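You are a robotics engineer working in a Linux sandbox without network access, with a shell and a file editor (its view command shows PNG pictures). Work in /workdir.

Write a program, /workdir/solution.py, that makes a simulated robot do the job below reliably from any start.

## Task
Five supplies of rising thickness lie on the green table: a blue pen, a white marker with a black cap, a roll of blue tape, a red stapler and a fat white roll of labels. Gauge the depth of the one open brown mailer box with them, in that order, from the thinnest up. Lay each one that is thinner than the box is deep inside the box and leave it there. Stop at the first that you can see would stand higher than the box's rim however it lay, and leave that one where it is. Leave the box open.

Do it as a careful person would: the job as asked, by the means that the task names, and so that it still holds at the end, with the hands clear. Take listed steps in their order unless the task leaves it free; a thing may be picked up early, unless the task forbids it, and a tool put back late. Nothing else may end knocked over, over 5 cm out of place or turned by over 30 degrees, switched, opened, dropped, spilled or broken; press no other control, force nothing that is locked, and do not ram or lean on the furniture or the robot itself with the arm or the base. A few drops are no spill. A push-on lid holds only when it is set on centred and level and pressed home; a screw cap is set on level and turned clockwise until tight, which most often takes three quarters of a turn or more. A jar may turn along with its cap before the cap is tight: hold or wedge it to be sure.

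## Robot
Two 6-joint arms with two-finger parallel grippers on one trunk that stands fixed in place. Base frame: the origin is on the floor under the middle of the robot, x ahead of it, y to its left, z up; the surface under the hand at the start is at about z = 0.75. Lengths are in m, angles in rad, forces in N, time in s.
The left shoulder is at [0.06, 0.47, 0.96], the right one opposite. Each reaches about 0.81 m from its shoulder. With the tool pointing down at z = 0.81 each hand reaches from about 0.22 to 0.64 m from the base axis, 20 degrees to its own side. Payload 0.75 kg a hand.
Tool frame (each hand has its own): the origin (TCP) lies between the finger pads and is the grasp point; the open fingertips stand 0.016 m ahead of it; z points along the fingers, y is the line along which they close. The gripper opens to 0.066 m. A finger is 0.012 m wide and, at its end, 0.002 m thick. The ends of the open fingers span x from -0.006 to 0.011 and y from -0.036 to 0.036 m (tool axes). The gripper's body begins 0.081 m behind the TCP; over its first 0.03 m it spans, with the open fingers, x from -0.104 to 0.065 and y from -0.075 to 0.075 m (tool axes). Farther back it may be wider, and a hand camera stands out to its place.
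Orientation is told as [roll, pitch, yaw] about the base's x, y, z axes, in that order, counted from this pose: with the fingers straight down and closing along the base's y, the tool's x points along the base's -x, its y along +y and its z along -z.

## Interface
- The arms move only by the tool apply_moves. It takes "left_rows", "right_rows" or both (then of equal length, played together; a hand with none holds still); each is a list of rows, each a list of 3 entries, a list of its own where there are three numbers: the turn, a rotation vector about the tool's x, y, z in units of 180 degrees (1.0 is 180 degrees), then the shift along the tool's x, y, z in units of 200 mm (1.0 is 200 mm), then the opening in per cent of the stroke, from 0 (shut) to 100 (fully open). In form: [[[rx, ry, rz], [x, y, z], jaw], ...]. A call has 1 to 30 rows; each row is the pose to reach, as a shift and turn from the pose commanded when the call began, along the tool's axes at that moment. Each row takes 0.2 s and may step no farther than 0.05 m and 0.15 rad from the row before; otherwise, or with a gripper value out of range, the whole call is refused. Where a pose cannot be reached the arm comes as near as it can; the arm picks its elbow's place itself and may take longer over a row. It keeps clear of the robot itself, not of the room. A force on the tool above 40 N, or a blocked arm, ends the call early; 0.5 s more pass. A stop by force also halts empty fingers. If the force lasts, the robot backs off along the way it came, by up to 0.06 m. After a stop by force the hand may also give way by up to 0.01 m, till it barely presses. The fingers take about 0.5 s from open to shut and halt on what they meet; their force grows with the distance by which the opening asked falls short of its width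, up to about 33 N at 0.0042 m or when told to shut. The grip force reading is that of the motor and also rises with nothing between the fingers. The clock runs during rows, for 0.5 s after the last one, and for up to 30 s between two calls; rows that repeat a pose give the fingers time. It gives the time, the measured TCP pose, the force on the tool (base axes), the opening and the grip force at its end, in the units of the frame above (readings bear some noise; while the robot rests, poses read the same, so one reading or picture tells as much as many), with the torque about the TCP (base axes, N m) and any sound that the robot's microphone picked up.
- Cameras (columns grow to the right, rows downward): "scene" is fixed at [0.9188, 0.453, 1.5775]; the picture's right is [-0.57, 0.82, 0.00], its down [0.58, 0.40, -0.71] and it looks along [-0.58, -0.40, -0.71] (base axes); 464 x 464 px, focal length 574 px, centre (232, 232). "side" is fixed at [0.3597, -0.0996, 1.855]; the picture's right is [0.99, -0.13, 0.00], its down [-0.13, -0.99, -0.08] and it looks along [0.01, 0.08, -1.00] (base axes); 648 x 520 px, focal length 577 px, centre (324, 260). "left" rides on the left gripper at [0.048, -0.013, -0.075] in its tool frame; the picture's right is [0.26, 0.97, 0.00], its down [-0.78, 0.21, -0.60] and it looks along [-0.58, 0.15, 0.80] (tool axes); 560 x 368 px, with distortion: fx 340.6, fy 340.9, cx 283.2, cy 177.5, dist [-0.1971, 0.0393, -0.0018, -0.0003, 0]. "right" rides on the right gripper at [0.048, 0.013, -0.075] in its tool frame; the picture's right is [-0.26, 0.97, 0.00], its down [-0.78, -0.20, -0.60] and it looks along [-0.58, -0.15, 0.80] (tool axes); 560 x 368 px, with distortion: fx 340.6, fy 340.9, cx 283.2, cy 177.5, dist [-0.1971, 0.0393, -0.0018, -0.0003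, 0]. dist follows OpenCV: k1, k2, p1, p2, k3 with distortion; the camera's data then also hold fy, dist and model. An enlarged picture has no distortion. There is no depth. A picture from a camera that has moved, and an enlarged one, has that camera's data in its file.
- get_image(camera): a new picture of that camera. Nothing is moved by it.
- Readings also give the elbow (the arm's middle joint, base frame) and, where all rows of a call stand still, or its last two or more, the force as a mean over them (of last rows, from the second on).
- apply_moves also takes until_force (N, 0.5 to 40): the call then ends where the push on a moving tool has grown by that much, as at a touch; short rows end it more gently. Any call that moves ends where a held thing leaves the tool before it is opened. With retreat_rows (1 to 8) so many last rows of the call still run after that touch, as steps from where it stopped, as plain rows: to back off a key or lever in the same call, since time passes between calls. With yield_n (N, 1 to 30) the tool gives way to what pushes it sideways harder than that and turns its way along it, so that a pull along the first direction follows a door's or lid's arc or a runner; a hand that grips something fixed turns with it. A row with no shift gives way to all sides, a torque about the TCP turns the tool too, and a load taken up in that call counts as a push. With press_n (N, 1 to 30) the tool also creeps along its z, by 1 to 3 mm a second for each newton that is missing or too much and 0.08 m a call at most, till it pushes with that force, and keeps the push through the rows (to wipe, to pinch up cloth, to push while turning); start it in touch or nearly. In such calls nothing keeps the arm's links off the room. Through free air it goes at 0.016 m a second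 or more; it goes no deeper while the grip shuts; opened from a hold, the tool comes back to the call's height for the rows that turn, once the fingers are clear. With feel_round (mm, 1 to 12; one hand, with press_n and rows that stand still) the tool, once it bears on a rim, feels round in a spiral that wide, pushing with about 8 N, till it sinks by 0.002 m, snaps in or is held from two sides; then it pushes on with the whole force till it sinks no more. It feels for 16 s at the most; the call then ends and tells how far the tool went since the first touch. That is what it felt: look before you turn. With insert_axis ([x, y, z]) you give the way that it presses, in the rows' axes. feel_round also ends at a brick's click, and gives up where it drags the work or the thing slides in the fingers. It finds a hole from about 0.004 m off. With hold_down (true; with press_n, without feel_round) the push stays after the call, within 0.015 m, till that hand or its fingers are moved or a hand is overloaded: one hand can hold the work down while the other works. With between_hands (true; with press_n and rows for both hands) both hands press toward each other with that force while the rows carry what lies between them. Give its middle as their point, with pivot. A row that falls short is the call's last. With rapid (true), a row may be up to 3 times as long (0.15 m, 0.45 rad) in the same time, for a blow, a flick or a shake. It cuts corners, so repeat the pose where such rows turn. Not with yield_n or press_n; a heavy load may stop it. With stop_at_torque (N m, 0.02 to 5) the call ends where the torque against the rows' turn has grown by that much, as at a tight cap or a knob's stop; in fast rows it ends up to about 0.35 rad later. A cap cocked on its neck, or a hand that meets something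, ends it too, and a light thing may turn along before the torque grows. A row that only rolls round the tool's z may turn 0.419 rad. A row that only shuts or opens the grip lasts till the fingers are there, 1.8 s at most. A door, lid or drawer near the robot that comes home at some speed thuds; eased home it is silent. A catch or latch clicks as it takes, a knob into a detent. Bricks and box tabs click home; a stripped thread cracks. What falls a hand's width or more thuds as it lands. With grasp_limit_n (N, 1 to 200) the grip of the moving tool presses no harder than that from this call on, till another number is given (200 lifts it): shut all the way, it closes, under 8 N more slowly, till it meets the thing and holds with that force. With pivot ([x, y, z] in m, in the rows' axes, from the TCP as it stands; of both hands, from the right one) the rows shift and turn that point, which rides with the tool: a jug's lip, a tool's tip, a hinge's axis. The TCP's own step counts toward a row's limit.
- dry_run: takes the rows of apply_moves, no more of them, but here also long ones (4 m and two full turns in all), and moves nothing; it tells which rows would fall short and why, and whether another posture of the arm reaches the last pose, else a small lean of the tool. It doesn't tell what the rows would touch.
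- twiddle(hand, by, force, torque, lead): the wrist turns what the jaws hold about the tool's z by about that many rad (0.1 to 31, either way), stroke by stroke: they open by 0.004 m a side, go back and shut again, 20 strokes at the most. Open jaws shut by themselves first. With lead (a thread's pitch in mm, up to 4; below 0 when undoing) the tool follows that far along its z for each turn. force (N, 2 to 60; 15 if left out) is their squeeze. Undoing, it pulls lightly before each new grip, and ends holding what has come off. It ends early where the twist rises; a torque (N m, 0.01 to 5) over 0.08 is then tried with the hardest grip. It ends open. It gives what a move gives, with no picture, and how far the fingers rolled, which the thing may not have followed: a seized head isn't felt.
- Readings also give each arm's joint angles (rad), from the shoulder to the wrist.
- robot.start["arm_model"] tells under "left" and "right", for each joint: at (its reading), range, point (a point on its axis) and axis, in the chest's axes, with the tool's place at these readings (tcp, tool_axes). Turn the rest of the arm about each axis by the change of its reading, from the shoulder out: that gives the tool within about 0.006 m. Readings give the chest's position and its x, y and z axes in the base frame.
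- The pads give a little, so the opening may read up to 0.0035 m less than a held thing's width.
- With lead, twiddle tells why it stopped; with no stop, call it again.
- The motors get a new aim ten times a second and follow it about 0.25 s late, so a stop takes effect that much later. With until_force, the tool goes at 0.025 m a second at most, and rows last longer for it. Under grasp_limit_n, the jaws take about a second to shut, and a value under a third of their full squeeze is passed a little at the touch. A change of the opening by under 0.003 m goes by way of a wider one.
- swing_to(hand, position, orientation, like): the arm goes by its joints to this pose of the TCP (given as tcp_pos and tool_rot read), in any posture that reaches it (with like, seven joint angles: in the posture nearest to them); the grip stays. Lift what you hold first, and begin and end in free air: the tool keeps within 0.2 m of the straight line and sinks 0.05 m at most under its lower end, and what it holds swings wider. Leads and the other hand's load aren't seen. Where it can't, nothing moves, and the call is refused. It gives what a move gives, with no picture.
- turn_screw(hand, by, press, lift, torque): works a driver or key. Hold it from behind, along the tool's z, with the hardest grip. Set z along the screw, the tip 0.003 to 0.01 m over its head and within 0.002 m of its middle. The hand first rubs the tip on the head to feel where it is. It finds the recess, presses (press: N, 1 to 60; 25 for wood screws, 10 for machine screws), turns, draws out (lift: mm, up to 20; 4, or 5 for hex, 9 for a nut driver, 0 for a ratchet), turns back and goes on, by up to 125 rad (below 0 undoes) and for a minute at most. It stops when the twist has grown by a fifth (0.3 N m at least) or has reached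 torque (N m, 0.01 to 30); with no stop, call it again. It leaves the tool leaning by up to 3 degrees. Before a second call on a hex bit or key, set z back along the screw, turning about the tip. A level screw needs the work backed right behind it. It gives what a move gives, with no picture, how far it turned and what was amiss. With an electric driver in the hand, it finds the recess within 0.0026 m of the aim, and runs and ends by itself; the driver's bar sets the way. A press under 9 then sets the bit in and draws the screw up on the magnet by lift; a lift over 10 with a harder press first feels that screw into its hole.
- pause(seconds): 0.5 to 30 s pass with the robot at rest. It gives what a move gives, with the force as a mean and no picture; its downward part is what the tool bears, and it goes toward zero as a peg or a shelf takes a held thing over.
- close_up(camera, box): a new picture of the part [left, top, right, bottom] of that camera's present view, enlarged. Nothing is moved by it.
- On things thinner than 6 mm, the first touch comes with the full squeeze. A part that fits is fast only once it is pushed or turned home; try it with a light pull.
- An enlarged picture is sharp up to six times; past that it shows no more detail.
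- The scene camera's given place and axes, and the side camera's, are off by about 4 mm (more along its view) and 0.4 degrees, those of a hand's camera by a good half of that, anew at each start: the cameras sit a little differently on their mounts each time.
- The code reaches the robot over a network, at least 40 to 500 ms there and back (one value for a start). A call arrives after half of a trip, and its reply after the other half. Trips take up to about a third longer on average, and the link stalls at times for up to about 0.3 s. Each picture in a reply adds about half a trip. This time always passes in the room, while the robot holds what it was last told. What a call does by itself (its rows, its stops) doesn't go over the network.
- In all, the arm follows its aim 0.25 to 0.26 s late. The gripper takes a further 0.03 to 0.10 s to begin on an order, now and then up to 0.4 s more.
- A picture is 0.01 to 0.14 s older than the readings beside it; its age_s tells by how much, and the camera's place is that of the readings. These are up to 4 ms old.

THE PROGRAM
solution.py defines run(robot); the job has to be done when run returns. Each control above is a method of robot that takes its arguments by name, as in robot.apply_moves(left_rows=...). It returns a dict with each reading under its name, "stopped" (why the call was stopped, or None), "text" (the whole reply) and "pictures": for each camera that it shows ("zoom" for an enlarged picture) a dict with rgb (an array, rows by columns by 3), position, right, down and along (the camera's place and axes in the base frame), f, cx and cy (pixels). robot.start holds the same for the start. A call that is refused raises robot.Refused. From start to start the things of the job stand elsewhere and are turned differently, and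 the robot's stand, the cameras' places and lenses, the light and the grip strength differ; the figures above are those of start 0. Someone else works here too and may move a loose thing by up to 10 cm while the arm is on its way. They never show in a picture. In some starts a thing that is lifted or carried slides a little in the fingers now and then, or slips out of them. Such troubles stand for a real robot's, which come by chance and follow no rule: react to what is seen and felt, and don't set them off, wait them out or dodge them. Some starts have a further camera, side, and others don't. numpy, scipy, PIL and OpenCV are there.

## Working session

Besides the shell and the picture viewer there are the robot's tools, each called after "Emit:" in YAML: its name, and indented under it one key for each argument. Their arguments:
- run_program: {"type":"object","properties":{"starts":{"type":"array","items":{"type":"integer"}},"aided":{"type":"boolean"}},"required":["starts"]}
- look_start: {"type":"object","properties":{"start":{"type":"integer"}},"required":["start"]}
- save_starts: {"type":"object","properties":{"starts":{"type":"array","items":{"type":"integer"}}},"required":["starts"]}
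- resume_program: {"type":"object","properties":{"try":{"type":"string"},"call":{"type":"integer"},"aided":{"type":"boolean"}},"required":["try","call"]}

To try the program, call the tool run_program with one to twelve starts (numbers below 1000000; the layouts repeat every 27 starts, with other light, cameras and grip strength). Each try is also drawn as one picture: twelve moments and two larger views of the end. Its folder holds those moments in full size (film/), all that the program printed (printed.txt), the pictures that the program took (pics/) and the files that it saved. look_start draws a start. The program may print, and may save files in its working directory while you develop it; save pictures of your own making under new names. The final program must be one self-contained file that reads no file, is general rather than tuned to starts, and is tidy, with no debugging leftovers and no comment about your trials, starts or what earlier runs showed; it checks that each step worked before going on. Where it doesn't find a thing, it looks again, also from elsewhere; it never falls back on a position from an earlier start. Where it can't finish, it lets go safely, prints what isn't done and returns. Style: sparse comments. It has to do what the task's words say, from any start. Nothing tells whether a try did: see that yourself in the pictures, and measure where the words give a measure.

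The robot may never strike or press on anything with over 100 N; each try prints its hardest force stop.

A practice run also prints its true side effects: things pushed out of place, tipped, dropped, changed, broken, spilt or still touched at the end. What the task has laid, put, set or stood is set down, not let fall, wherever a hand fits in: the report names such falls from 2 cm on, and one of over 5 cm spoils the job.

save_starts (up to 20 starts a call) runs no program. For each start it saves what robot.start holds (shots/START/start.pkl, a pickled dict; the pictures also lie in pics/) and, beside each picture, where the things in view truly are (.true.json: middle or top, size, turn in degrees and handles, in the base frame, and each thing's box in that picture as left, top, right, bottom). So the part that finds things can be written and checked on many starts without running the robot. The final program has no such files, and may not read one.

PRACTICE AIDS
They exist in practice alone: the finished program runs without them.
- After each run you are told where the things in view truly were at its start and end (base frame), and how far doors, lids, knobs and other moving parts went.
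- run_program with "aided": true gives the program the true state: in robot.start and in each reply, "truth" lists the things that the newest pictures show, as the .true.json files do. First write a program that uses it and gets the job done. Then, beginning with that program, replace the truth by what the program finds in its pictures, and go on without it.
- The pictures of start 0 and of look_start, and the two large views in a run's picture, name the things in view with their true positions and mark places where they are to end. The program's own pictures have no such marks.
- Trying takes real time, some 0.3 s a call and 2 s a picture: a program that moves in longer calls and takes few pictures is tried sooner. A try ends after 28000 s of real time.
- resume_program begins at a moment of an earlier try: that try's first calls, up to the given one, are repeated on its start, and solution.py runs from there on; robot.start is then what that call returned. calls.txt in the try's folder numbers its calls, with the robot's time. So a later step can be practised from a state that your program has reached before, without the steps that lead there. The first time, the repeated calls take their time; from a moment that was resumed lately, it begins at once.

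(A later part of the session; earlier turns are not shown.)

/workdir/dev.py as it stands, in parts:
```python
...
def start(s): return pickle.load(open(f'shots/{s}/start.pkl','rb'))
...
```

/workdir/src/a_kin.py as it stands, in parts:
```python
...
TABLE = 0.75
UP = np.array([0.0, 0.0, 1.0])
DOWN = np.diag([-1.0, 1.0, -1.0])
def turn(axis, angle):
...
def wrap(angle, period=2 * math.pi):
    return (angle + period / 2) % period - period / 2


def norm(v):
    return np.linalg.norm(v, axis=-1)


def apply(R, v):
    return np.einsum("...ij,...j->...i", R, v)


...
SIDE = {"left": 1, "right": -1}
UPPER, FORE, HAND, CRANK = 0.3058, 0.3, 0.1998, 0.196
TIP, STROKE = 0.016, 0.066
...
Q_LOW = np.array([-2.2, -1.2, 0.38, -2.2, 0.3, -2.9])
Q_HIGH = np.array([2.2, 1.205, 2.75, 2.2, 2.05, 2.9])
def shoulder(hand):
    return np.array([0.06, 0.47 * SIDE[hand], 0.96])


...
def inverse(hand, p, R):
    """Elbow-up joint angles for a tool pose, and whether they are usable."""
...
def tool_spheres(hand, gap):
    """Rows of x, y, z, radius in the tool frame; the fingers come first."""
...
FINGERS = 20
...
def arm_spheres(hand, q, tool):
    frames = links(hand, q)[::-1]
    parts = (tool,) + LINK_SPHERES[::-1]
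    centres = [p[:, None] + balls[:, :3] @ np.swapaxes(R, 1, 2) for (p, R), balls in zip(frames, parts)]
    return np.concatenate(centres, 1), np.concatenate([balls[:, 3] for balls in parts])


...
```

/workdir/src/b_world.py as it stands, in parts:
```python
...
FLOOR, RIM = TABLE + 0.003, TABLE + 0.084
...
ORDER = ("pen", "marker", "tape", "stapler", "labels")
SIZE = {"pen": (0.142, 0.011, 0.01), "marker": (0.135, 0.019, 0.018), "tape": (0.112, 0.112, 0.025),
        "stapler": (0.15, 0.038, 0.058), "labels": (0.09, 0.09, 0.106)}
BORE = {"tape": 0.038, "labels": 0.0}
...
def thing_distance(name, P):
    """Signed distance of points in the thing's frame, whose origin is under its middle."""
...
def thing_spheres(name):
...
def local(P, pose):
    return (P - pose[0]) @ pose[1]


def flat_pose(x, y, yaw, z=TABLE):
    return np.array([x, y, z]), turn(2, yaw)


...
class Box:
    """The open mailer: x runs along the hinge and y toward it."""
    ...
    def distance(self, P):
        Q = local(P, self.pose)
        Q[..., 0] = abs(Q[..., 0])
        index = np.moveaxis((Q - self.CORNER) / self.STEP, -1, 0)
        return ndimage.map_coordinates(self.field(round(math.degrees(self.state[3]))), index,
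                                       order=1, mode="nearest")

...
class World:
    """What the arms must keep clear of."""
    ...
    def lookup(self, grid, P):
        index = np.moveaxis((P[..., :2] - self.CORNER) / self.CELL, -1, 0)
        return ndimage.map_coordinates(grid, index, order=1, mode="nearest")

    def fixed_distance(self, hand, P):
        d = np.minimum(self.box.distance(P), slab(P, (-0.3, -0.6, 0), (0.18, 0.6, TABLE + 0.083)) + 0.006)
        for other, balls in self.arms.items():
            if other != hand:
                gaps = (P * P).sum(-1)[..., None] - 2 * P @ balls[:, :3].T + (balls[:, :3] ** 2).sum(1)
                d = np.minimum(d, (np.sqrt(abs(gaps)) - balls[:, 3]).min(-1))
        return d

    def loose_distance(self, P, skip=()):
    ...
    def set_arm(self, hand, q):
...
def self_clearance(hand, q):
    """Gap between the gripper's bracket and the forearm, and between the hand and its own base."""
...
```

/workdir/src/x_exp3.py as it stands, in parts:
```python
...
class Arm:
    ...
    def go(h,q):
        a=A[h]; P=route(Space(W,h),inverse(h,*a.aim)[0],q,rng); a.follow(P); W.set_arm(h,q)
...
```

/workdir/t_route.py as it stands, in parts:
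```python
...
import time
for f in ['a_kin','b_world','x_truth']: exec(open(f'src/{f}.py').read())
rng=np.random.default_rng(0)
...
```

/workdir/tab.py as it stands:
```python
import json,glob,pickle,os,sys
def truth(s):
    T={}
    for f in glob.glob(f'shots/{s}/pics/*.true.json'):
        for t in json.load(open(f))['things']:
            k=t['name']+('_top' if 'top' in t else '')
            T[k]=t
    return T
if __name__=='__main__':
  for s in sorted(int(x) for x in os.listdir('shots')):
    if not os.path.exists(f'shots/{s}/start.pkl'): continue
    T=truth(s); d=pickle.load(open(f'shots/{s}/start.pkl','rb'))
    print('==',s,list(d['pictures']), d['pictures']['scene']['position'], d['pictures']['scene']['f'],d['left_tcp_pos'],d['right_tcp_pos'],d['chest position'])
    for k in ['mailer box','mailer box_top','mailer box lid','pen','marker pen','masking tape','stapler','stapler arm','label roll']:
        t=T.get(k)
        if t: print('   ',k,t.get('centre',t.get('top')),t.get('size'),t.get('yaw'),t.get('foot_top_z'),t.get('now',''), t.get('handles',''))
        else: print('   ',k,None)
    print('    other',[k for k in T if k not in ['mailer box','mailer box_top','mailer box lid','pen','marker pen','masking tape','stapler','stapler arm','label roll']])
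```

View /workdir/v/a.png

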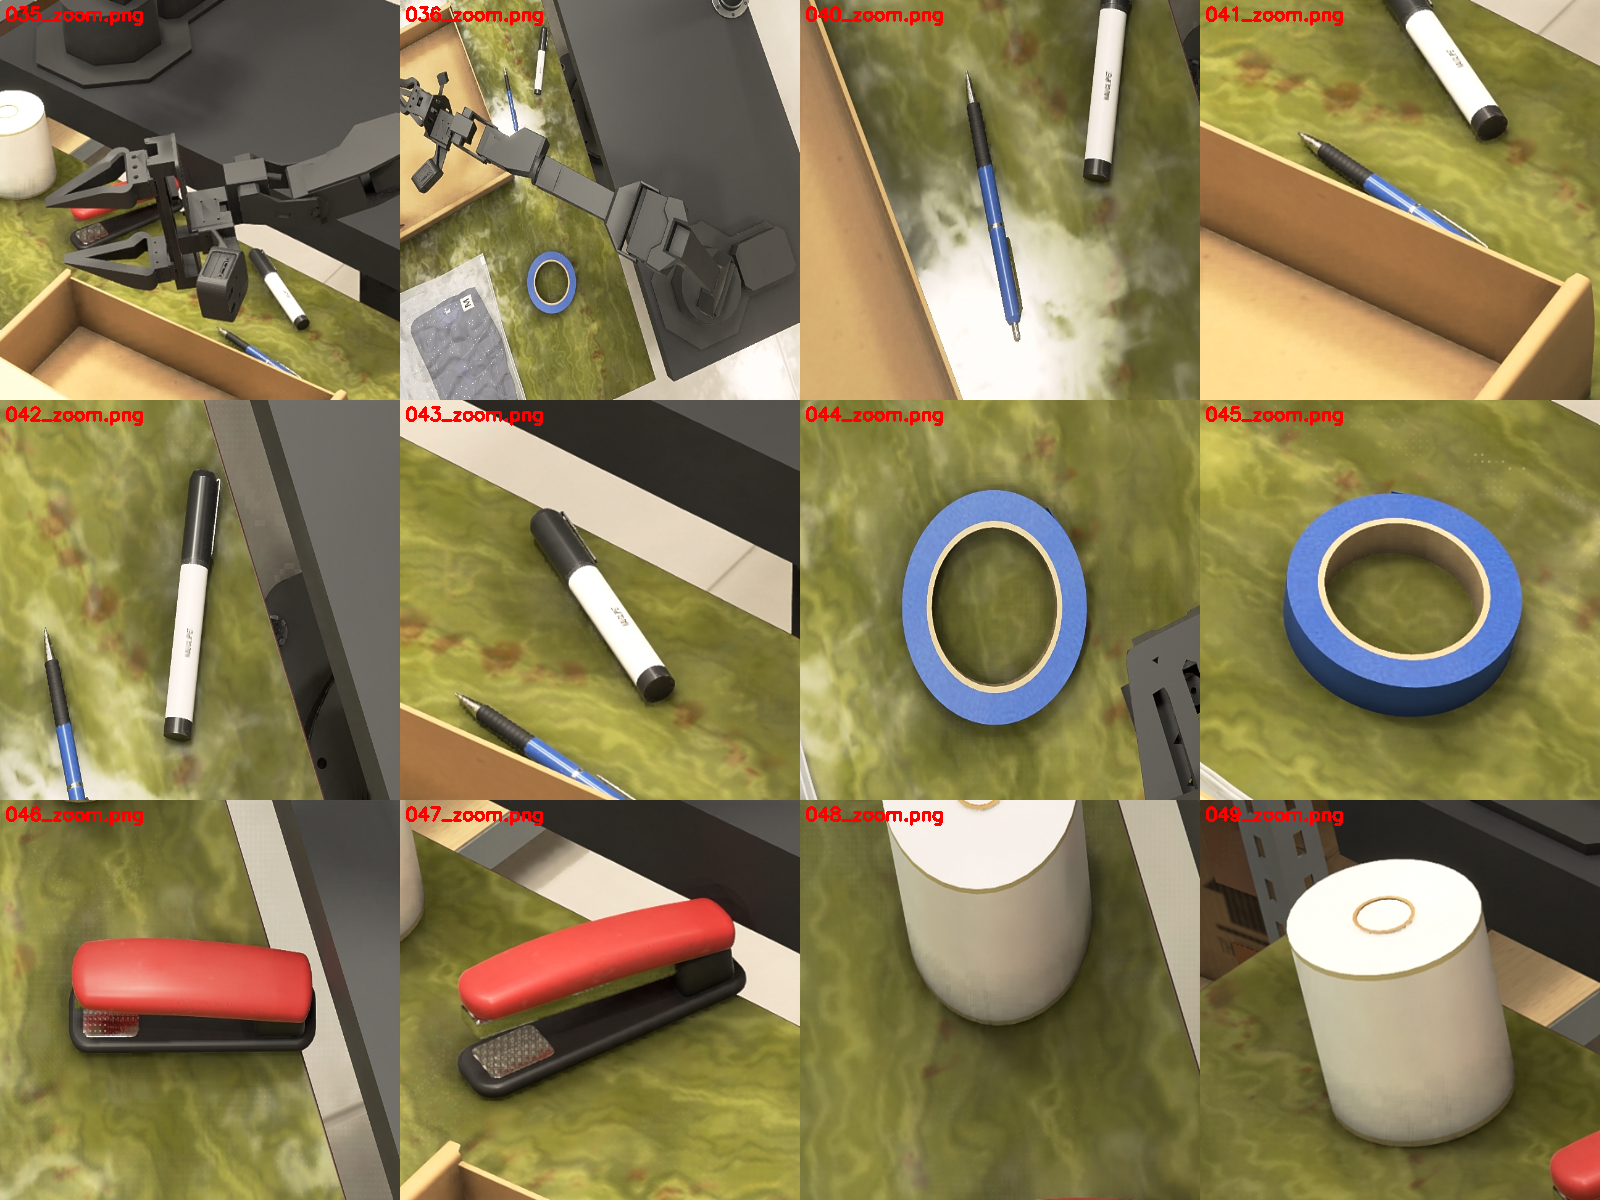

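```bash
cd /workdir && cat > src/c_plan.py <<'E'


# ---------------------------------------------------------------- grasps and places

# A carry is one row of numbers: which hand, how it grips, and how the thing lies when let go.
WHICH, FLIP, LEVEL, ALONG, LEAN, ROUND, AT_X, AT_Y, YAW, SLOPE, ROLL, LIFT = range(12)
SPAN = {"pen": (1, 1, 1, 0.045, 0.9, 0, 0.16, 0.14, 3.2, 0.7, 1.2, 0.03),
        "marker": (1, 1, 1, 0.04, 0.9, 0, 0.16, 0.14, 3.2, 0.7, 1.2, 0.03),
        "tape": (1, 1, 1, 0, 0.7, 3.2, 0.12, 0.1, 3.2, 0.7, 0.7, 0.03),
        "stapler": (1, 1, 1, 0.035, 0.9, 0, 0.15, 0.13, 3.2, 0.5, 0.1, 0.025)}
TIP_HEIGHT = {"pen": (0, 0), "marker": (0, 0), "tape": (0.006, 0.006), "stapler": (0, 0.024)}
WIDTH = {"pen": 0.01, "marker": 0.018, "tape": 0.018, "stapler": 0.038}
OPEN = {"pen": 0.046, "marker": 0.054, "tape": 0.054, "stapler": STROKE}
LET_GO = 0.014
RELAY_COST = 1.2


def hand_of(carry):
    return "left" if carry[WHICH] > 0 else "right"


def tip_height(name, X):
    return np.where(X[..., LEVEL] > 0, *TIP_HEIGHT[name][::-1])


def grip_pose(name, X):
    """The tool's pose in the frame of the thing that it holds."""
    lean, height = X[..., LEAN], tip_height(name, X)
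    R = turn(1, lean) @ DOWN @ turn(2, math.pi * (X[..., FLIP] > 0))
    tip = np.stack([X[..., ALONG], 0 * lean, height + 0.007 * abs(np.sin(lean))], -1)
    if name == "tape":
        tip[..., 1] = (SIZE[name][0] / 2 + BORE[name]) / 2
        tip[..., 0] = -np.tan(lean) * (SIZE[name][2] - height) / 2
    return tip - TIP * R[..., 2], R


def compose(a, b):
    return a[0] + apply(a[1], b[0]), a[1] @ b[1]


def invert(pose):
    R = np.swapaxes(pose[1], -1, -2)
    return -apply(R, pose[0]), R


def placed(balls, pose):
    return pose[0][..., None, :] + balls[:, :3] @ np.swapaxes(pose[1], -1, -2)


def pick_pose(name, X, pose):
    if name in BORE:
        pose = pose[0], turn(2, X[..., ROUND])
    return compose(pose, grip_pose(name, X))


def rest_pose(X, site):
    return compose(site, (X[..., [AT_X, AT_Y, AT_Y]] * (1, 1, 0), turn(2, X[..., YAW])))


def release_pose(name, X, site):
    """The thing's pose as the fingers open, and how far its middle then sinks."""
    p, R = rest_pose(X, site)
    R = R @ turn(1, X[..., SLOPE]) @ turn(0, X[..., ROLL])
    length, width, height = SIZE[name]
    up = abs(R[..., 2, :])
    if name in BORE:
        under = length / 2 * norm(up[..., :2]) + height / 2 * up[..., 2]
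    elif name == "stapler":
        under = up @ np.array(SIZE[name]) / 2
    else:
        under = length / 2 * up[..., 0] + height / 2 * norm(up[..., 1:])
    middle = p + (under + np.maximum(X[..., LIFT], 0))[..., None] * UP
    g, G = compose((middle - R[..., 2] * height / 2, R), grip_pose(name, X))
    corners = np.array([(x, y * (WIDTH[name] + LET_GO) / 2, TIP) for x in (-0.006, 0.008) for y in (-1, 1)])
    dug = np.maximum(p[..., 2] - 0.002 - placed(corners, (g, G))[..., 2].min(-1), 0)
    middle = middle + dug[..., None] * UP
    return (middle - R[..., 2] * height / 2, R), middle[..., 2] - p[..., 2] - height / 2


def worry(gap, wanted):
    t = np.maximum(1 - gap / wanted, 0)
    return 8 * np.minimum(t, 1) ** 3 + 24 * np.maximum(t - 1, 0)


class Planner:
    """Chooses hand, grip and place for each thing by a stochastic search."""

    def __init__(self, world, rng):
        self.world, self.rng = world, rng
        self.plans = {}

    def posture_cost(self, name, X, pose, gap, floor):
        cost = np.zeros(len(X))
        for hand, sign in SIDE.items():
            mine = (X[:, WHICH] > 0) == (sign > 0)
            if not mine.any():
                continue
            p, R = pose[0][mine], pose[1][mine]
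            q, _ = inverse(hand, p, R)
            margin = np.minimum(q - Q_LOW, Q_HIGH - q)
            beyond = norm(p - HAND * R[..., 2] - shoulder(hand)) - (UPPER + FORE - 0.012)
            tool = tool_spheres(hand, gap)
            C, r = arm_spheres(hand, q, tool)
            n = len(tool)
            fixed = np.minimum((self.world.fixed_distance(hand, C) - r).min(1),
                               (self.world.box.distance(C[:, :n] + 0.035 * UP) - r[:n]).min(1))
            cost[mine] = (worry(fixed, 0.04) + worry(self_clearance(hand, q), 0.01)
                          + 0.5 * worry(np.delete(margin, 2, 1).min(1), 0.15) + worry(margin[:, 2] + 0.1, 0.1)
                          + np.maximum(beyond, 0) ** 1.5 * 1500
                          + worry((self.world.loose_distance(C[:, :n], (name,)) - r[:n]).min(1), 0.022)
                          + worry((C[:, FINGERS:, 2] - r[FINGERS:]).min(1) - floor, 0.025))
        return cost

    def grip_cost(self, name, X):
        body = np.vstack([tool_spheres(hand, 0)[FINGERS:] for hand in SIDE])
        C = placed(body, grip_pose(name, X))
        lever = X[:, ALONG] / {"pen": 0.07, "marker": 0.06}.get(name, 0.03)
        return (worry((thing_distance(name, C) - body[:, 3]).min(1), 0.012) + lever ** 2 + 0.4 * X[:, LEAN] ** 2
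                + 0.5 * worry((C[..., 2] - body[:, 3]).min(1), 0.025) + 0.6 * (name == "stapler") * (X[:, LEVEL] > 0))

    def pick_cost(self, name, X, pose):
        return self.posture_cost(name, X, pick_pose(name, X, pose), OPEN[name], TABLE)

    def lay_cost(self, name, X, site):
        pose, fall = release_pose(name, X, site)
        balls = thing_spheres(name)
        C = placed(balls, pose)
        tool = compose(pose, grip_pose(name, X))
        return (self.posture_cost(name, X, tool, WIDTH[name] + LET_GO, site[0][2])
                + worry((self.world.loose_distance(C, (name,)) - balls[:, 3]).min(1), 0.025)
                + worry((self.world.box.distance(C) - balls[:, 3]).min(1), 0.028)
                + 0.6 * (fall / 0.015) ** 2 + 10 * fall + 300 * np.maximum(fall - 0.014, 0)
                + 0.15 * (X[:, LIFT] > 0) + 0.3 * X[:, ROLL] ** 2)

    def site(self):
        p, R = self.world.box.pose
        return p + FLOOR * UP, R

    def box_cost(self, name, X):
        balls = thing_spheres(name)
        inset = (self.world.box.inset(placed(balls, rest_pose(X, self.site()))) - balls[:, 3]).min(1)
        return self.lay_cost(name, X, self.site()) + worry(inset, 0.015)

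    def pair_cost(self, first, X, second, Y):
        """Two carries must leave room for each other's thing, and the first for the second's hand."""
        p, R = rest_pose(X, self.site())
        balls, tool = thing_spheres(second), tool_spheres("left", WIDTH[second] + LET_GO)
        hand = compose(release_pose(second, Y, self.site())[0], grip_pose(second, Y))
        cost = 0
        for spheres, pose, wanted in ((balls, rest_pose(Y, self.site()), 0.025), (tool, hand, 0.022)):
            C = (placed(spheres, pose) - p[..., None, :]) @ R
            cost = cost + worry((thing_distance(first, C) - spheres[:, 3]).min(-1), wanted)
        return cost

    def mutate(self, X, span, size, count):
        shape = (len(X), count, len(span))
        steps = self.rng.normal(size=shape) * (self.rng.random(shape) < 0.45)
        steps *= size * self.rng.choice([0.3, 1, 2.5], shape[:2] + (1,))
        steps[..., [ROUND, YAW]] *= 0.6
        steps[:, 0] = 0
        Y = X[:, None] + steps * span
        Y[..., [ROUND, YAW]] = wrap(Y[..., [ROUND, YAW]])
        Y[..., :ALONG] = X[:, None, :ALONG]
        Y[:, -1, FLIP] *= -1
        Y[:, -2, LEVEL] *= -1
        Y[:, -3, ROUND] = self.rng.uniform(-math.pi, math.pi, len(X))
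        return np.clip(Y, -span, span)

    def descend(self, cost, X, span, rounds, size=0.2):
        for k in range(rounds):
            Y = self.mutate(X, span, size * 0.15 ** (k / rounds), 16)
            f = cost(Y.reshape(-1, len(span))).reshape(Y.shape[:2])
            X, value = Y[np.arange(len(X)), f.argmin(1)], f.min(1)
        order = np.argsort(value)
        return X[order], value[order]

    def explore(self, cost, span):
        X = self.rng.uniform(-span, span, (5000, len(span)))
        X[:, [SLOPE, LIFT]] *= 0.3
        f = np.concatenate([cost(part) for part in np.split(X, 5)])
        best = [np.argsort(f + 1e6 * (X[:, WHICH] * sign < 0))[:24] for sign in SIDE.values()]
        return self.descend(cost, X[np.concatenate(best)], span, 22)

    def carry_cost(self, name, X):
        fetch = self.pick_cost(name, X, self.world.things[name])
        return self.grip_cost(name, X) + self.box_cost(name, X) + np.minimum(fetch, RELAY_COST + 0.3)

    def plan(self, names):
        """Carries into the box for all these things together; returns the first."""
        count, pools, plans = 24, {}, {}
        for name in names:
            X, value = self.explore(lambda Y: self.carry_cost(name, Y), np.array(SPAN[name], float))
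            pools[name] = X[value < value[0] + 4][:count]
            plans[name] = pools[name][self.rng.integers(len(pools[name]), size=count)]
            if name in self.plans:
                plans[name][:6] = self.plans[name]

        def total(name, Y):
            f = self.carry_cost(name, Y.reshape(-1, Y.shape[-1])).reshape(Y.shape[:2])
            shared = np.zeros_like(f)
            for other in names:
                if other != name:
                    pair = (name, Y, other, plans[other][:, None])
                    shared += self.pair_cost(*(pair if ORDER.index(name) < ORDER.index(other) else pair[2:] + pair[:2]))
            return f, shared

        rounds = 44
        for k in range(rounds):
            for name in names:
                Y = self.mutate(plans[name], np.array(SPAN[name], float), 0.2 * 0.1 ** (k / rounds), 14)
                Y[:, 1] = pools[name][self.rng.integers(len(pools[name]), size=count)]
                plans[name] = Y[np.arange(count), sum(total(name, Y)).argmin(1)]
            if k % 6 == 5 and k > 12 or k == rounds - 1:
                parts = [total(name, plans[name][:, None]) for name in names]
                order = np.argsort(sum(f + shared / 2 for f, shared in parts)[:, 0])
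                order[-count // 3:] = order[:count // 3]
                plans = {name: plans[name][order] for name in names}
        self.plans = {name: plans[name][0] for name in names}
        return self.plans[names[0]]

    def needs_relay(self, name, carry):
        return self.pick_cost(name, carry[None], self.world.things[name])[0] > RELAY_COST + 0.8

    def relay(self, name, onward):
        """A carry to a bare part of the table from where the onward carry can take the thing."""
        site = flat_pose(0.36, 0, 0)
        span = np.array(SPAN[name], float)
        span[[AT_X, AT_Y, SLOPE, ROLL, LIFT]] = 0.2, 0.42, 0, 0, 0
        balls = thing_spheres(name)

        def cost(X):
            rest = rest_pose(X, site)
            bare = (self.world.lookup(self.world.bare, placed(balls, rest)) - balls[:, 3]).min(1)
            azimuths = np.arange(8) * math.pi / 4 if name in BORE else [0]
            Y = np.tile(onward, (len(X), 1))
            taken = []
            for Y[:, ROUND] in azimuths:
                taken.append(self.pick_cost(name, Y, rest))
            return (self.grip_cost(name, X) + self.pick_cost(name, X, self.world.things[name])
                    + self.lay_cost(name, X, site) + worry(bare, 0.03) + 1.5 * np.min(taken, 0))

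        X, value = self.explore(cost, span)
        X, value = self.descend(cost, X[:12], span, 20, 0.06)
        return X[0], site, value[0]
E
cat > src/x_truth.py <<'E'


NAMES={'pen':'pen','marker pen':'marker','masking tape':'tape','stapler':'stapler','label roll':'labels'}
def from_truth(world,truth):
    lid=math.radians(112.2)
    for t in truth:
        if t['name']=='mailer box lid': lid=math.radians(t['now'])
    for t in truth:
        if t['name']=='mailer box' and 'top' in t: world.box=Box(*t['top'][:2],math.radians(t['yaw']),lid)
        if t['name'] in NAMES: world.things[NAMES[t['name']]]=flat_pose(*t['centre'][:2],math.radians(t['yaw']),t['foot_top_z'][0])
    if world.clutter is None:
        G=np.stack(np.indices(world.SHAPE),-1)*world.CELL+world.CORNER; G=np.dstack([G,0*G[...,0]]); m=np.zeros(world.SHAPE,bool)
        for t in truth:
            if t['name'].startswith('bagged'): m|=(abs(local(G,flat_pose(*t['centre'][:2],math.radians(t['yaw']),0))[...,:2])<np.array(t['size'][:2])/2).all(-1)
        world.clutter=ndimage.distance_transform_edt(~m)*world.CELL
        free=~m&(G[...,0]>.26)&(world.box.inset(G)<-.015)
        world.bare=(ndimage.distance_transform_edt(free)-ndimage.distance_transform_edt(~free))*world.CELL
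E
cat > t_plan.py <<'E'
from dev import *
import time
for f in ['a_kin','b_world','c_plan','x_truth']: exec(open(f'src/{f}.py').read())
np.set_printoptions(precision=2,suppress=True,linewidth=200)
rng=np.random.default_rng(0)
for s in [int(a) for a in sys.argv[1:]]:
    d=start(s); W=World(); from_truth(W,list(truth(s).values()))
    for h in SIDE: W.set_arm(h,inverse(h,np.array([0.05,0.2*SIDE[h],0.97]),turn(2,-SIDE[h]*1.57)@DOWN)[0])
    P=Planner(W,rng); t=time.time(); names=list(ORDER[:4]); P.plan(names); print('==',s,round(time.time()-t,1))
    for n in names:
        X=P.plans[n]; h=hand_of(X); pose,fall=release_pose(n,X,P.site()); q,ok=inverse(h,*compose(pose,grip_pose(n,X)))
        C,r=arm_spheres(h,q[None],tool_spheres(h,WIDTH[n]+LET_GO)); cl=(W.box.distance(C)-r).min()
        pc=P.pick_cost(n,X[None],W.things[n])[0]
        out=f'{n:8s}{h:6s} clear {cl*1000:4.0f} fall {fall*1000:3.0f} ok {int(ok)} e {q[2]:.2f} box {P.box_cost(n,X[None])[0]:5.2f} grip {P.grip_cost(n,X[None])[0]:4.2f} pick {pc:6.2f} pair {sum(P.pair_cost(m,P.plans[m],n,X) for m in names[:names.index(n)]):4.2f} lv {int(X[LEVEL]>0)} u {X[ALONG]*1000:3.0f} lean {X[LEAN]:.2f} sl {X[SLOPE]:.2f} ro {X[ROLL]:.2f} lift {max(X[LIFT],0)*1000:.0f}'
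        if P.needs_relay(n,X):
            t=time.time(); Y,site,v=P.relay(n,X); out+=f' RELAY {hand_of(Y)} {v:.2f} {rest_pose(Y,site)[0][:2]} {time.time()-t:.0f}s'
        print(out,flush=True)
        W.things[n]=rest_pose(X,P.site())
E
export OMP_NUM_THREADS=1 OPENBLAS_NUM_THREADS=1; (python t_plan.py 0 3 9 > v/p1.txt 2>&1 &  python t_plan.py 17 20 12 > v/p2.txt 2>&1; wait); cat v/p1.txt v/p2.txt
```

```text
== 0 9.4
pen     right  clear   25 fall   5 ok 1 e 0.89 box  0.77 grip 0.28 pick 145.59 pair 0.00 lv 1 u  -5 lean -0.81 sl 0.07 ro 0.33 lift 0 RELAY left 0.03 [0.31 0.18] 2s
marker  right  clear   11 fall  14 ok 1 e 0.70 box  4.05 grip 0.22 pick   0.01 pair 0.00 lv 0 u -27 lean -0.23 sl -0.06 ro -0.27 lift 10
tape    right  clear   28 fall  14 ok 1 e 0.81 box  1.97 grip 0.16 pick 344.98 pair 0.43 lv 1 u   0 lean 0.62 sl 0.26 ro 0.05 lift 0 RELAY left 0.00 [ 0.35 -0.02] 7s
stapler right  clear   32 fall   9 ok 1 e 0.88 box  0.66 grip 0.93 pick   0.97 pair 0.82 lv 1 u  13 lean 0.62 sl -0.12 ro 0.01 lift 0
== 3 9.4
pen     right  clear   -8 fall  13 ok 1 e 0.96 box 14.98 grip 0.01 pick  60.42 pair 0.00 lv 0 u   8 lean 0.00 sl -0.19 ro 0.72 lift 0 RELAY left 0.00 [0.37 0.  ] 2s
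marker  right  clear   -2 fall  13 ok 1 e 0.65 box 10.39 grip 0.45 pick  80.47 pair 0.01 lv 0 u -35 lean -0.54 sl 0.11 ro 0.12 lift 5 RELAY right 0.03 [ 0.55 -0.39] 2s
tape    left   clear    7 fall  15 ok 1 e 0.71 box  6.40 grip 0.15 pick   0.00 pair 0.24 lv 0 u   0 lean -0.61 sl -0.05 ro 0.28 lift 0
stapler right  clear   13 fall  14 ok 1 e 0.68 box  3.92 grip 1.53 pick  38.24 pair 0.29 lv 1 u -25 lean -0.78 sl 0.06 ro -0.06 lift 8 RELAY right 0.00 [ 0.34 -0.08] 2s
== 9 9.4
pen     right  clear  -14 fall   3 ok 1 e 0.86 box 17.26 grip 0.36 pick  11.96 pair 0.00 lv 1 u -35 lean -0.54 sl 0.01 ro 0.45 lift 0 RELAY left 0.00 [0.35 0.14] 2s
marker  right  clear   -9 fall  15 ok 1 e 0.61 box 15.92 grip 0.30 pick   0.00 pair 0.17 lv 1 u  18 lean 0.73 sl -0.22 ro -0.20 lift 0
tape    left   clear    7 fall  16 ok 1 e 0.67 box  8.69 grip 0.14 pick   0.00 pair 0.00 lv 1 u   0 lean -0.60 sl -0.16 ro 0.26 lift 0
stapler left   clear    4 fall  14 ok 1 e 0.65 box  9.58 grip 2.25 pick 404.28 pair 2.32 lv 1 u  24 lean 0.88 sl -0.08 ro -0.10 lift 6 RELAY right 2.27 [ 0.37 -0.14] 2s
== 17 9.4
pen     left   clear    4 fall  13 ok 1 e 0.74 box  6.41 grip 0.62 pick  15.43 pair 0.00 lv 0 u -23 lean -0.71 sl 0.18 ro -0.19 lift 0 RELAY right 1.61 [ 0.35 -0.01] 2s
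marker  left   clear    5 fall  14 ok 1 e 0.87 box  6.92 grip 0.38 pick 188.15 pair 0.25 lv 1 u   8 lean 0.84 sl 0.03 ro 0.32 lift 12 RELAY left 1.64 [0.5  0.42] 2s
tape    right  clear    9 fall  15 ok 1 e 0.64 box  6.06 grip 0.10 pick 219.92 pair 0.34 lv 1 u   0 lean 0.49 sl 0.05 ro 0.28 lift 0 RELAY left 0.00 [ 0.38 -0.01] 6s
stapler left   clear   12 fall  13 ok 1 e 0.73 box  3.87 grip 0.86 pick  66.06 pair 0.07 lv 1 u   9 lean 0.67 sl 0.04 ro 0.01 lift 10 RELAY right 0.00 [ 0.32 -0.02] 2s
== 20 8.9
pen     left   clear    9 fall  13 ok 1 e 0.70 box  4.61 grip 0.18 pick  15.54 pair 0.00 lv 1 u -11 lean -0.62 sl 0.18 ro -0.28 lift 0 RELAY left 0.00 [0.32 0.08] 2s
marker  left   clear   15 fall  14 ok 1 e 0.69 box  3.28 grip 0.34 pick  41.88 pair 0.52 lv 0 u -15 lean -0.69 sl 0.21 ro -0.13 lift 0 RELAY right 2.22 [0.31 0.11] 2s
tape    left   clear   12 fall  14 ok 1 e 0.78 box  5.23 grip 0.16 pick   0.00 pair 0.00 lv 0 u   0 lean 0.63 sl 0.22 ro -0.13 lift 0
stapler left   clear   25 fall  10 ok 1 e 0.74 box  1.70 grip 1.82 pick 336.83 pair 1.39 lv 1 u -30 lean -0.74 sl 0.11 ro 0.10 lift 0 RELAY right 0.00 [0.32 0.03] 2s
== 12 9.2
pen     left   clear   30 fall   5 ok 1 e 0.88 box  0.42 grip 0.34 pick   0.00 pair 0.00 lv 0 u -34 lean -0.53 sl -0.03 ro -0.48 lift 0
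marker  right  clear   29 fall   7 ok 1 e 0.73 box  0.42 grip 0.12 pick  21.32 pair 0.00 lv 0 u  17 lean 0.31 sl -0.10 ro -0.17 lift 0 RELAY left 0.08 [0.33 0.11] 2s
tape    left   clear   31 fall  10 ok 1 e 0.74 box  0.46 grip 0.05 pick   0.00 pair 0.00 lv 0 u   0 lean 0.34 sl 0.03 ro 0.17 lift 0
stapler right  clear   31 fall   7 ok 1 e 0.70 box  0.31 grip 0.64 pick   0.01 pair 0.00 lv 1 u  -1 lean 0.31 sl 0.09 ro -0.03 lift 0
```

```bash
cd /workdir && python - <<'E'
s=open('src/c_plan.py').read()
s=s.replace('''WHICH, FLIP, LEVEL, ALONG, LEAN, ROUND, AT_X, AT_Y, YAW, SLOPE, ROLL, LIFT = range(12)
SPAN = {"pen": (1, 1, 1, 0.045, 0.9, 0, 0.16, 0.14, 3.2, 0.7, 1.2, 0.03),
        "marker": (1, 1, 1, 0.04, 0.9, 0, 0.16, 0.14, 3.2, 0.7, 1.2, 0.03),
        "tape": (1, 1, 1, 0, 0.7, 3.2, 0.12, 0.1, 3.2, 0.7, 0.7, 0.03),
        "stapler": (1, 1, 1, 0.035, 0.9, 0, 0.15, 0.13, 3.2, 0.5, 0.1, 0.025)}''',
'''WHICH, RELAY, FLIP, LEVEL, ALONG, LEAN, ROUND, AT_X, AT_Y, YAW, SLOPE, ROLL, LIFT = range(13)
SPAN = {"pen": (1, 1, 1, 0, 0.045, 0.9, 0, 0.16, 0.14, 3.2, 0.6, 1.1, 0.03),
        "marker": (1, 1, 1, 0, 0.04, 0.9, 0, 0.16, 0.14, 3.2, 0.6, 1.1, 0.03),
        "tape": (1, 1, 1, 0, 0, 0.7, 3.2, 0.16, 0.14, 3.2, 0.6, 0.6, 0.03),
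        "stapler": (1, 1, 1, 1, 0.035, 0.9, 0, 0.16, 0.14, 3.2, 0.5, 0.1, 0.025)}''')
a=s.index('def rest_pose'); b=s.index('def worry')
s=s[:a]+'''def laying(name, X, site):
    """The tool's and the thing's pose at release, the thing's pose at rest, and how far its middle sinks."""
    length, width, height = SIZE[name]
    R = site[1] @ turn(2, X[..., YAW]) @ turn(0, X[..., ROLL]) @ turn(1, X[..., SLOPE])
    up = abs(R[..., 2, :])
    if name in BORE:
        under = length / 2 * norm(up[..., :2]) + height / 2 * up[..., 2]
    elif name == "stapler":
        under = up @ np.array(SIZE[name]) / 2
    else:
        under = length / 2 * up[..., 0] + height / 2 * norm(up[..., 1:])
    p, G = compose((-R[..., 2] * height / 2, R), grip_pose(name, X))
    corners = np.array([(x, y * (WIDTH[name] + LET_GO) / 2, TIP) for x in (-0.006, 0.008) for y in (-1, 1)])
    rise = np.maximum(under + np.maximum(X[..., LIFT], 0), -0.002 - placed(corners, (p, G))[..., 2].min(-1))
    foot = site[0] + (X[..., [AT_X, AT_Y, AT_Y]] @ (site[1] * (1, 1, 0)).T - p + 0.05 * G[..., 2]) * (1, 1, 0)
    middle = foot + rise[..., None] * UP
    rest = foot, turn(2, np.arctan2(R[..., 1, 0], R[..., 0, 0]))
    return (middle + p, G), (middle - R[..., 2] * height / 2, R), rest, rise - height / 2


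'''+s[b:]
a=s.index('    def lay_cost'); 
s=s[:a]+'''    def lay_cost(self, name, X, site):
        tool, pose, rest, fall = laying(name, X, site)
        balls = thing_spheres(name)
        C = placed(balls, pose)
        return (self.posture_cost(name, X, tool, WIDTH[name] + LET_GO, site[0][2])
                + worry((self.world.loose_distance(C, (name,)) - balls[:, 3]).min(1), 0.025)
                + worry((self.world.box.distance(C) - balls[:, 3]).min(1), 0.028)
                + 0.6 * (fall / 0.015) ** 2 + 10 * fall + 300 * np.maximum(fall - 0.014, 0)
                + 8 * np.maximum(X[:, LIFT], 0) + 0.2 * X[:, ROLL] ** 2), tool, rest

    def site(self):
        p, R = self.world.box.pose
        return p + FLOOR * UP, R

    def carry_cost(self, name, X, others):
        cost, tool, rest = self.lay_cost(name, X, self.site())
        balls = thing_spheres(name)
        cost += worry((self.world.box.inset(placed(balls, rest)) - balls[:, 3]).min(1), 0.015)
        for other, (other_tool, _, other_rest, _) in others.items():
            pair = (name, rest, other, other_rest, other_tool), (other, other_rest, name, rest, tool)
            cost += crowding(*pair[ORDER.index(other) < ORDER.index(name)])
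        direct = X[:, RELAY] <= 0
        cost[~direct] += RELAY_COST
        if direct.any():
            cost[direct] += self.pick_cost(name, X[direct], self.world.things[name])
        return cost + self.grip_cost(name, X)

    def minimise(self, cost, span, known=None):
        """Random starts, thinned out while each is refined by an evolution strategy."""
        X = self.rng.uniform(-span, span, (6000, len(span)))
        X[:, [SLOPE, LIFT]] *= 0.25
        X[:, ROLL] *= 0.6
        f = np.concatenate([cost(part) for part in np.split(X, 6)])
        group = (X[:, :LEVEL] > 0) @ 2 ** np.arange(LEVEL)
        kinds = np.unique(group)
        X = X[np.concatenate([np.argsort(f + 1e9 * (group != k))[:48 // len(kinds)] for k in kinds])]
        if known is not None:
            X = np.vstack([X, known, known * np.where(np.arange(len(span)) == RELAY, -1, 1)])
        scale = span * (np.arange(len(span)) >= ALONG)
        scale[[ROUND, YAW]] *= 0.5
        limit = np.where(np.isin(np.arange(len(span)), (ROUND, YAW)), np.inf, span)
        weights = np.log(5.5 / np.arange(1, 6))
        weights /= weights.sum()
        best, value = X.copy(), cost(X)
        spread = np.tile(np.eye(len(span)) * 0.17 ** 2, (len(X), 1, 1))
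        for keep, rounds in ((len(X), 12), (20, 14), (6, 24)):
            order = np.argsort(value)[:keep]
            X, best, value, spread = X[order], best[order], value[order], spread[order]
            each = np.arange(len(X))
            for _ in range(rounds):
                steps = self.rng.normal(size=(len(X), 18, len(span))) @ np.swapaxes(np.linalg.cholesky(spread), 1, 2)
                Y = np.clip(X[:, None] + steps * scale, -limit, limit)
                f = cost(Y.reshape(-1, len(span))).reshape(Y.shape[:2])
                top = np.argsort(f, 1)[:, :5]
                better = f[each, top[:, 0]] < value
                best[better], value[better] = Y[each, top[:, 0]][better], f[each, top[:, 0]][better]
                steps = steps[each[:, None], top]
                X = weights @ Y[each[:, None], top]
                spread = 0.75 * spread + 0.25 * np.swapaxes(steps, 1, 2) * weights @ steps
        return best[value.argmin()], value.min()

    def plan(self, names):
        """Carries into the box for all these things, the bulky ones first; returns that of the first name."""
        fresh = any(name not in self.plans for name in names)
        for name in (names[::-1] * 2 if fresh else names[::-1]):
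            others = {n: laying(n, self.plans[n], self.site()) for n in names if n != name and n in self.plans}
            self.plans[name], _ = self.minimise(lambda X: self.carry_cost(name, X, others),
                                                np.array(SPAN[name], float), self.plans.get(name))
        return self.plans[names[0]]

    def relay(self, name, onward):
        """A carry to a bare part of the table from where the onward carry can take the thing."""
        site = flat_pose(0.36, 0, 0)
        span = np.array(SPAN[name], float)
        span[[RELAY, AT_X, AT_Y, SLOPE, ROLL, LIFT]] = 0, 0.2, 0.42, 0, 0, 0
        balls = thing_spheres(name)

        def cost(X):
            lay, _, rest = self.lay_cost(name, X, site)
            bare = (self.world.lookup(self.world.bare, placed(balls, rest)) - balls[:, 3]).min(1)
            Y = np.tile(onward, (len(X), 1))
            Y[:, ROUND] = X[:, SLOPE] * 0 + X[:, RELAY] * 0 + X[:, LEVEL] * 0 + X[:, ALONG] * 0
            taken = []
            for Y[:, ROUND] in np.arange(6) * math.pi / 3 if name in BORE else [0]:
                taken.append(self.pick_cost(name, Y, rest))
            return (self.grip_cost(name, X) + self.pick_cost(name, X, self.world.things[name])
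                    + lay + worry(bare, 0.03) + 1.5 * np.min(taken, 0))

        return *self.minimise(cost, span), site
'''
s=s.replace("            Y[:, ROUND] = X[:, SLOPE] * 0 + X[:, RELAY] * 0 + X[:, LEVEL] * 0 + X[:, ALONG] * 0\n","")
s=s.replace('''class Planner:''','''def crowding(first, first_rest, second, second_rest, second_tool):
    """Cost of a thing lying in the way of a later thing or of the hand that brings it."""
    cost = 0
    for balls, pose, wanted in ((thing_spheres(second), second_rest, 0.025),
                                (tool_spheres("left", WIDTH[second] + LET_GO), second_tool, 0.022)):
        C = (placed(balls, pose) - first_rest[0][..., None, :]) @ first_rest[1]
        cost = cost + worry((thing_distance(first, C) - balls[:, 3]).min(-1), wanted)
    return cost


class Planner:''')
open('src/c_plan.py','w').write(s)
E
cat > t_plan.py <<'E'
from dev import *
import time
for f in ['a_kin','b_world','c_plan','x_truth']: exec(open(f'src/{f}.py').read())
np.set_printoptions(precision=2,suppress=True,linewidth=200)
rng=np.random.default_rng(0)
for s in [int(a) for a in sys.argv[1:]]:
    d=start(s); W=World(); from_truth(W,list(truth(s).values()))
    for h in SIDE: W.set_arm(h,inverse(h,np.array([0.05,0.2*SIDE[h],0.97]),turn(2,-SIDE[h]*1.57)@DOWN)[0])
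    P=Planner(W,rng); t=time.time(); names=list(ORDER[:4]); P.plan(names); print('==',s,round(time.time()-t,1))
    for n in names:
        X=P.plans[n]; h=hand_of(X); tool,pose,rest,fall=laying(n,X,P.site()); q,ok=inverse(h,*tool)
        C,r=arm_spheres(h,q[None],tool_spheres(h,WIDTH[n]+LET_GO)); cl=(W.box.distance(C)-r).min()
        pc=P.pick_cost(n,X[None],W.things[n])[0]
        out=f'{n:8s}{h:6s} clear {cl*1000:4.0f} fall {fall*1000:3.0f} ok {int(ok)} e {q[2]:.2f} total {P.carry_cost(n,X[None],{})[0]:5.2f} grip {P.grip_cost(n,X[None])[0]:4.2f} pick {pc:6.2f} lv {int(X[LEVEL]>0)} u {X[ALONG]*1000:3.0f} lean {X[LEAN]:.2f} sl {X[SLOPE]:.2f} ro {X[ROLL]:.2f} lift {max(X[LIFT],0)*1000:.0f}'
        if X[RELAY]>0:
            t=time.time(); Y,v,site=P.relay(n,X); out+=f' RELAY {hand_of(Y)} {v:.2f} {laying(n,Y,site)[2][0][:2]} {time.time()-t:.0f}s'
        print(out,flush=True)
        W.things[n]=rest
E
export OMP_NUM_THREADS=1 OPENBLAS_NUM_THREADS=1; (python t_plan.py 0 3 9 > v/p1.txt 2>&1 &  python t_plan.py 17 20 12 > v/p2.txt 2>&1; wait); cat v/p1.txt v/p2.txt
```

```text
== 0 10.9
pen     right  clear   18 fall  14 ok 1 e 0.63 total  3.69 grip 0.15 pick  94.97 lv 0 u -25 lean -0.24 sl 0.20 ro -0.12 lift 0 RELAY left 0.00 [0.32 0.05] 2s
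marker  right  clear   26 fall   6 ok 1 e 0.87 total  1.06 grip 0.20 pick   0.00 lv 0 u  -9 lean -0.68 sl 0.12 ro -0.59 lift 0
tape    left   clear   17 fall  11 ok 1 e 0.71 total  2.57 grip 0.09 pick   0.00 lv 0 u   0 lean 0.46 sl 0.04 ro 0.20 lift 0
stapler right  clear   33 fall   5 ok 1 e 0.77 total  1.95 grip 1.26 pick   0.32 lv 1 u  21 lean 0.66 sl -0.06 ro 0.05 lift 0
== 3 10.5
pen     right  clear    2 fall  15 ok 1 e 0.66 total 10.65 grip 0.92 pick  65.51 lv 0 u  45 lean 0.71 sl -0.23 ro 0.40 lift 0 RELAY left 0.90 [0.32 0.04] 2s
marker  right  clear   -1 fall  13 ok 1 e 0.69 total 10.48 grip 0.26 pick   0.01 lv 0 u  -2 lean 0.80 sl -0.20 ro -0.14 lift 0
tape    left   clear    7 fall  14 ok 1 e 0.69 total  5.96 grip 0.15 pick   0.00 lv 0 u   0 lean -0.62 sl -0.01 ro 0.26 lift 0
stapler right  clear   16 fall  13 ok 1 e 0.66 total  5.71 grip 1.02 pick   9.09 lv 1 u  13 lean 0.78 sl -0.12 ro 0.10 lift 2 RELAY right 0.00 [ 0.36 -0.21] 2s
== 9 10.0
pen     left   clear   -1 fall  17 ok 1 e 0.69 total 13.34 grip 0.79 pick  25.73 lv 0 u  44 lean 0.84 sl -0.28 ro -0.45 lift 0 RELAY left 0.31 [0.51 0.38] 2s
marker  left   clear    0 fall  16 ok 1 e 0.63 total 10.59 grip 0.54 pick   0.00 lv 0 u  33 lean 0.77 sl -0.24 ro 0.19 lift 0
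tape    right  clear    4 fall  21 ok 1 e 0.59 total 12.73 grip 0.11 pick 337.30 lv 0 u   0 lean 0.53 sl 0.05 ro 0.40 lift 0 RELAY left 0.00 [0.41 0.01] 4s
stapler left   clear   10 fall  14 ok 1 e 0.65 total  7.36 grip 1.16 pick 102.40 lv 1 u -17 lean -0.80 sl 0.11 ro 0.03 lift 5 RELAY right 0.15 [0.36 0.03] 2s
== 17 10.3
pen     left   clear    4 fall  14 ok 1 e 0.71 total  8.45 grip 0.54 pick  53.59 lv 0 u  42 lean 0.66 sl -0.21 ro -0.28 lift 0 RELAY right 0.68 [0.38 0.01] 2s
marker  left   clear    9 fall  14 ok 1 e 0.80 total  6.83 grip 0.45 pick  14.30 lv 0 u  35 lean -0.54 sl -0.23 ro -0.39 lift 0 RELAY left 1.40 [0.55 0.35] 2s
tape    right  clear   10 fall  15 ok 1 e 0.65 total  6.63 grip 0.13 pick 116.79 lv 0 u   0 lean 0.58 sl 0.02 ro 0.27 lift 0 RELAY left 0.00 [ 0.38 -0.04] 5s
stapler left   clear   16 fall  14 ok 1 e 0.77 total  4.46 grip 0.75 pick  83.86 lv 1 u  -5 lean 0.55 sl 0.19 ro -0.00 lift 0 RELAY right 0.00 [ 0.32 -0.08] 2s
== 20 9.6
pen     left   clear    6 fall  12 ok 1 e 0.72 total  6.16 grip 0.10 pick   0.00 lv 0 u   9 lean 0.47 sl 0.02 ro 0.31 lift 11
marker  left   clear   15 fall  13 ok 1 e 0.71 total  5.66 grip 0.64 pick  49.55 lv 0 u -38 lean -0.68 sl 0.18 ro -0.19 lift 2 RELAY right 2.11 [0.31 0.1 ] 2s
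tape    left   clear   13 fall  14 ok 1 e 0.81 total  4.36 grip 0.15 pick   0.00 lv 0 u   0 lean 0.62 sl 0.23 ro -0.11 lift 0
stapler left   clear   24 fall  10 ok 1 e 0.73 total  3.43 grip 0.84 pick 306.52 lv 1 u  -5 lean -0.74 sl 0.13 ro 0.03 lift 0 RELAY right 0.00 [ 0.33 -0.15] 2s
== 12 8.6
pen     right  clear   30 fall   5 ok 1 e 0.84 total  0.85 grip 0.40 pick   0.10 lv 0 u -41 lean 0.37 sl 0.08 ro -0.44 lift 0
marker  right  clear   30 fall  10 ok 1 e 0.80 total  1.24 grip 0.54 pick   0.05 lv 0 u -40 lean 0.49 sl 0.16 ro 0.10 lift 0
tape    left   clear   27 fall   6 ok 1 e 0.72 total  0.55 grip 0.04 pick   0.00 lv 0 u   0 lean 0.30 sl 0.06 ro 0.08 lift 0
stapler right  clear   34 fall   3 ok 1 e 0.83 total  0.28 grip 0.11 pick   0.00 lv 0 u  -2 lean -0.48 sl -0.04 ro 0.02 lift 0
```

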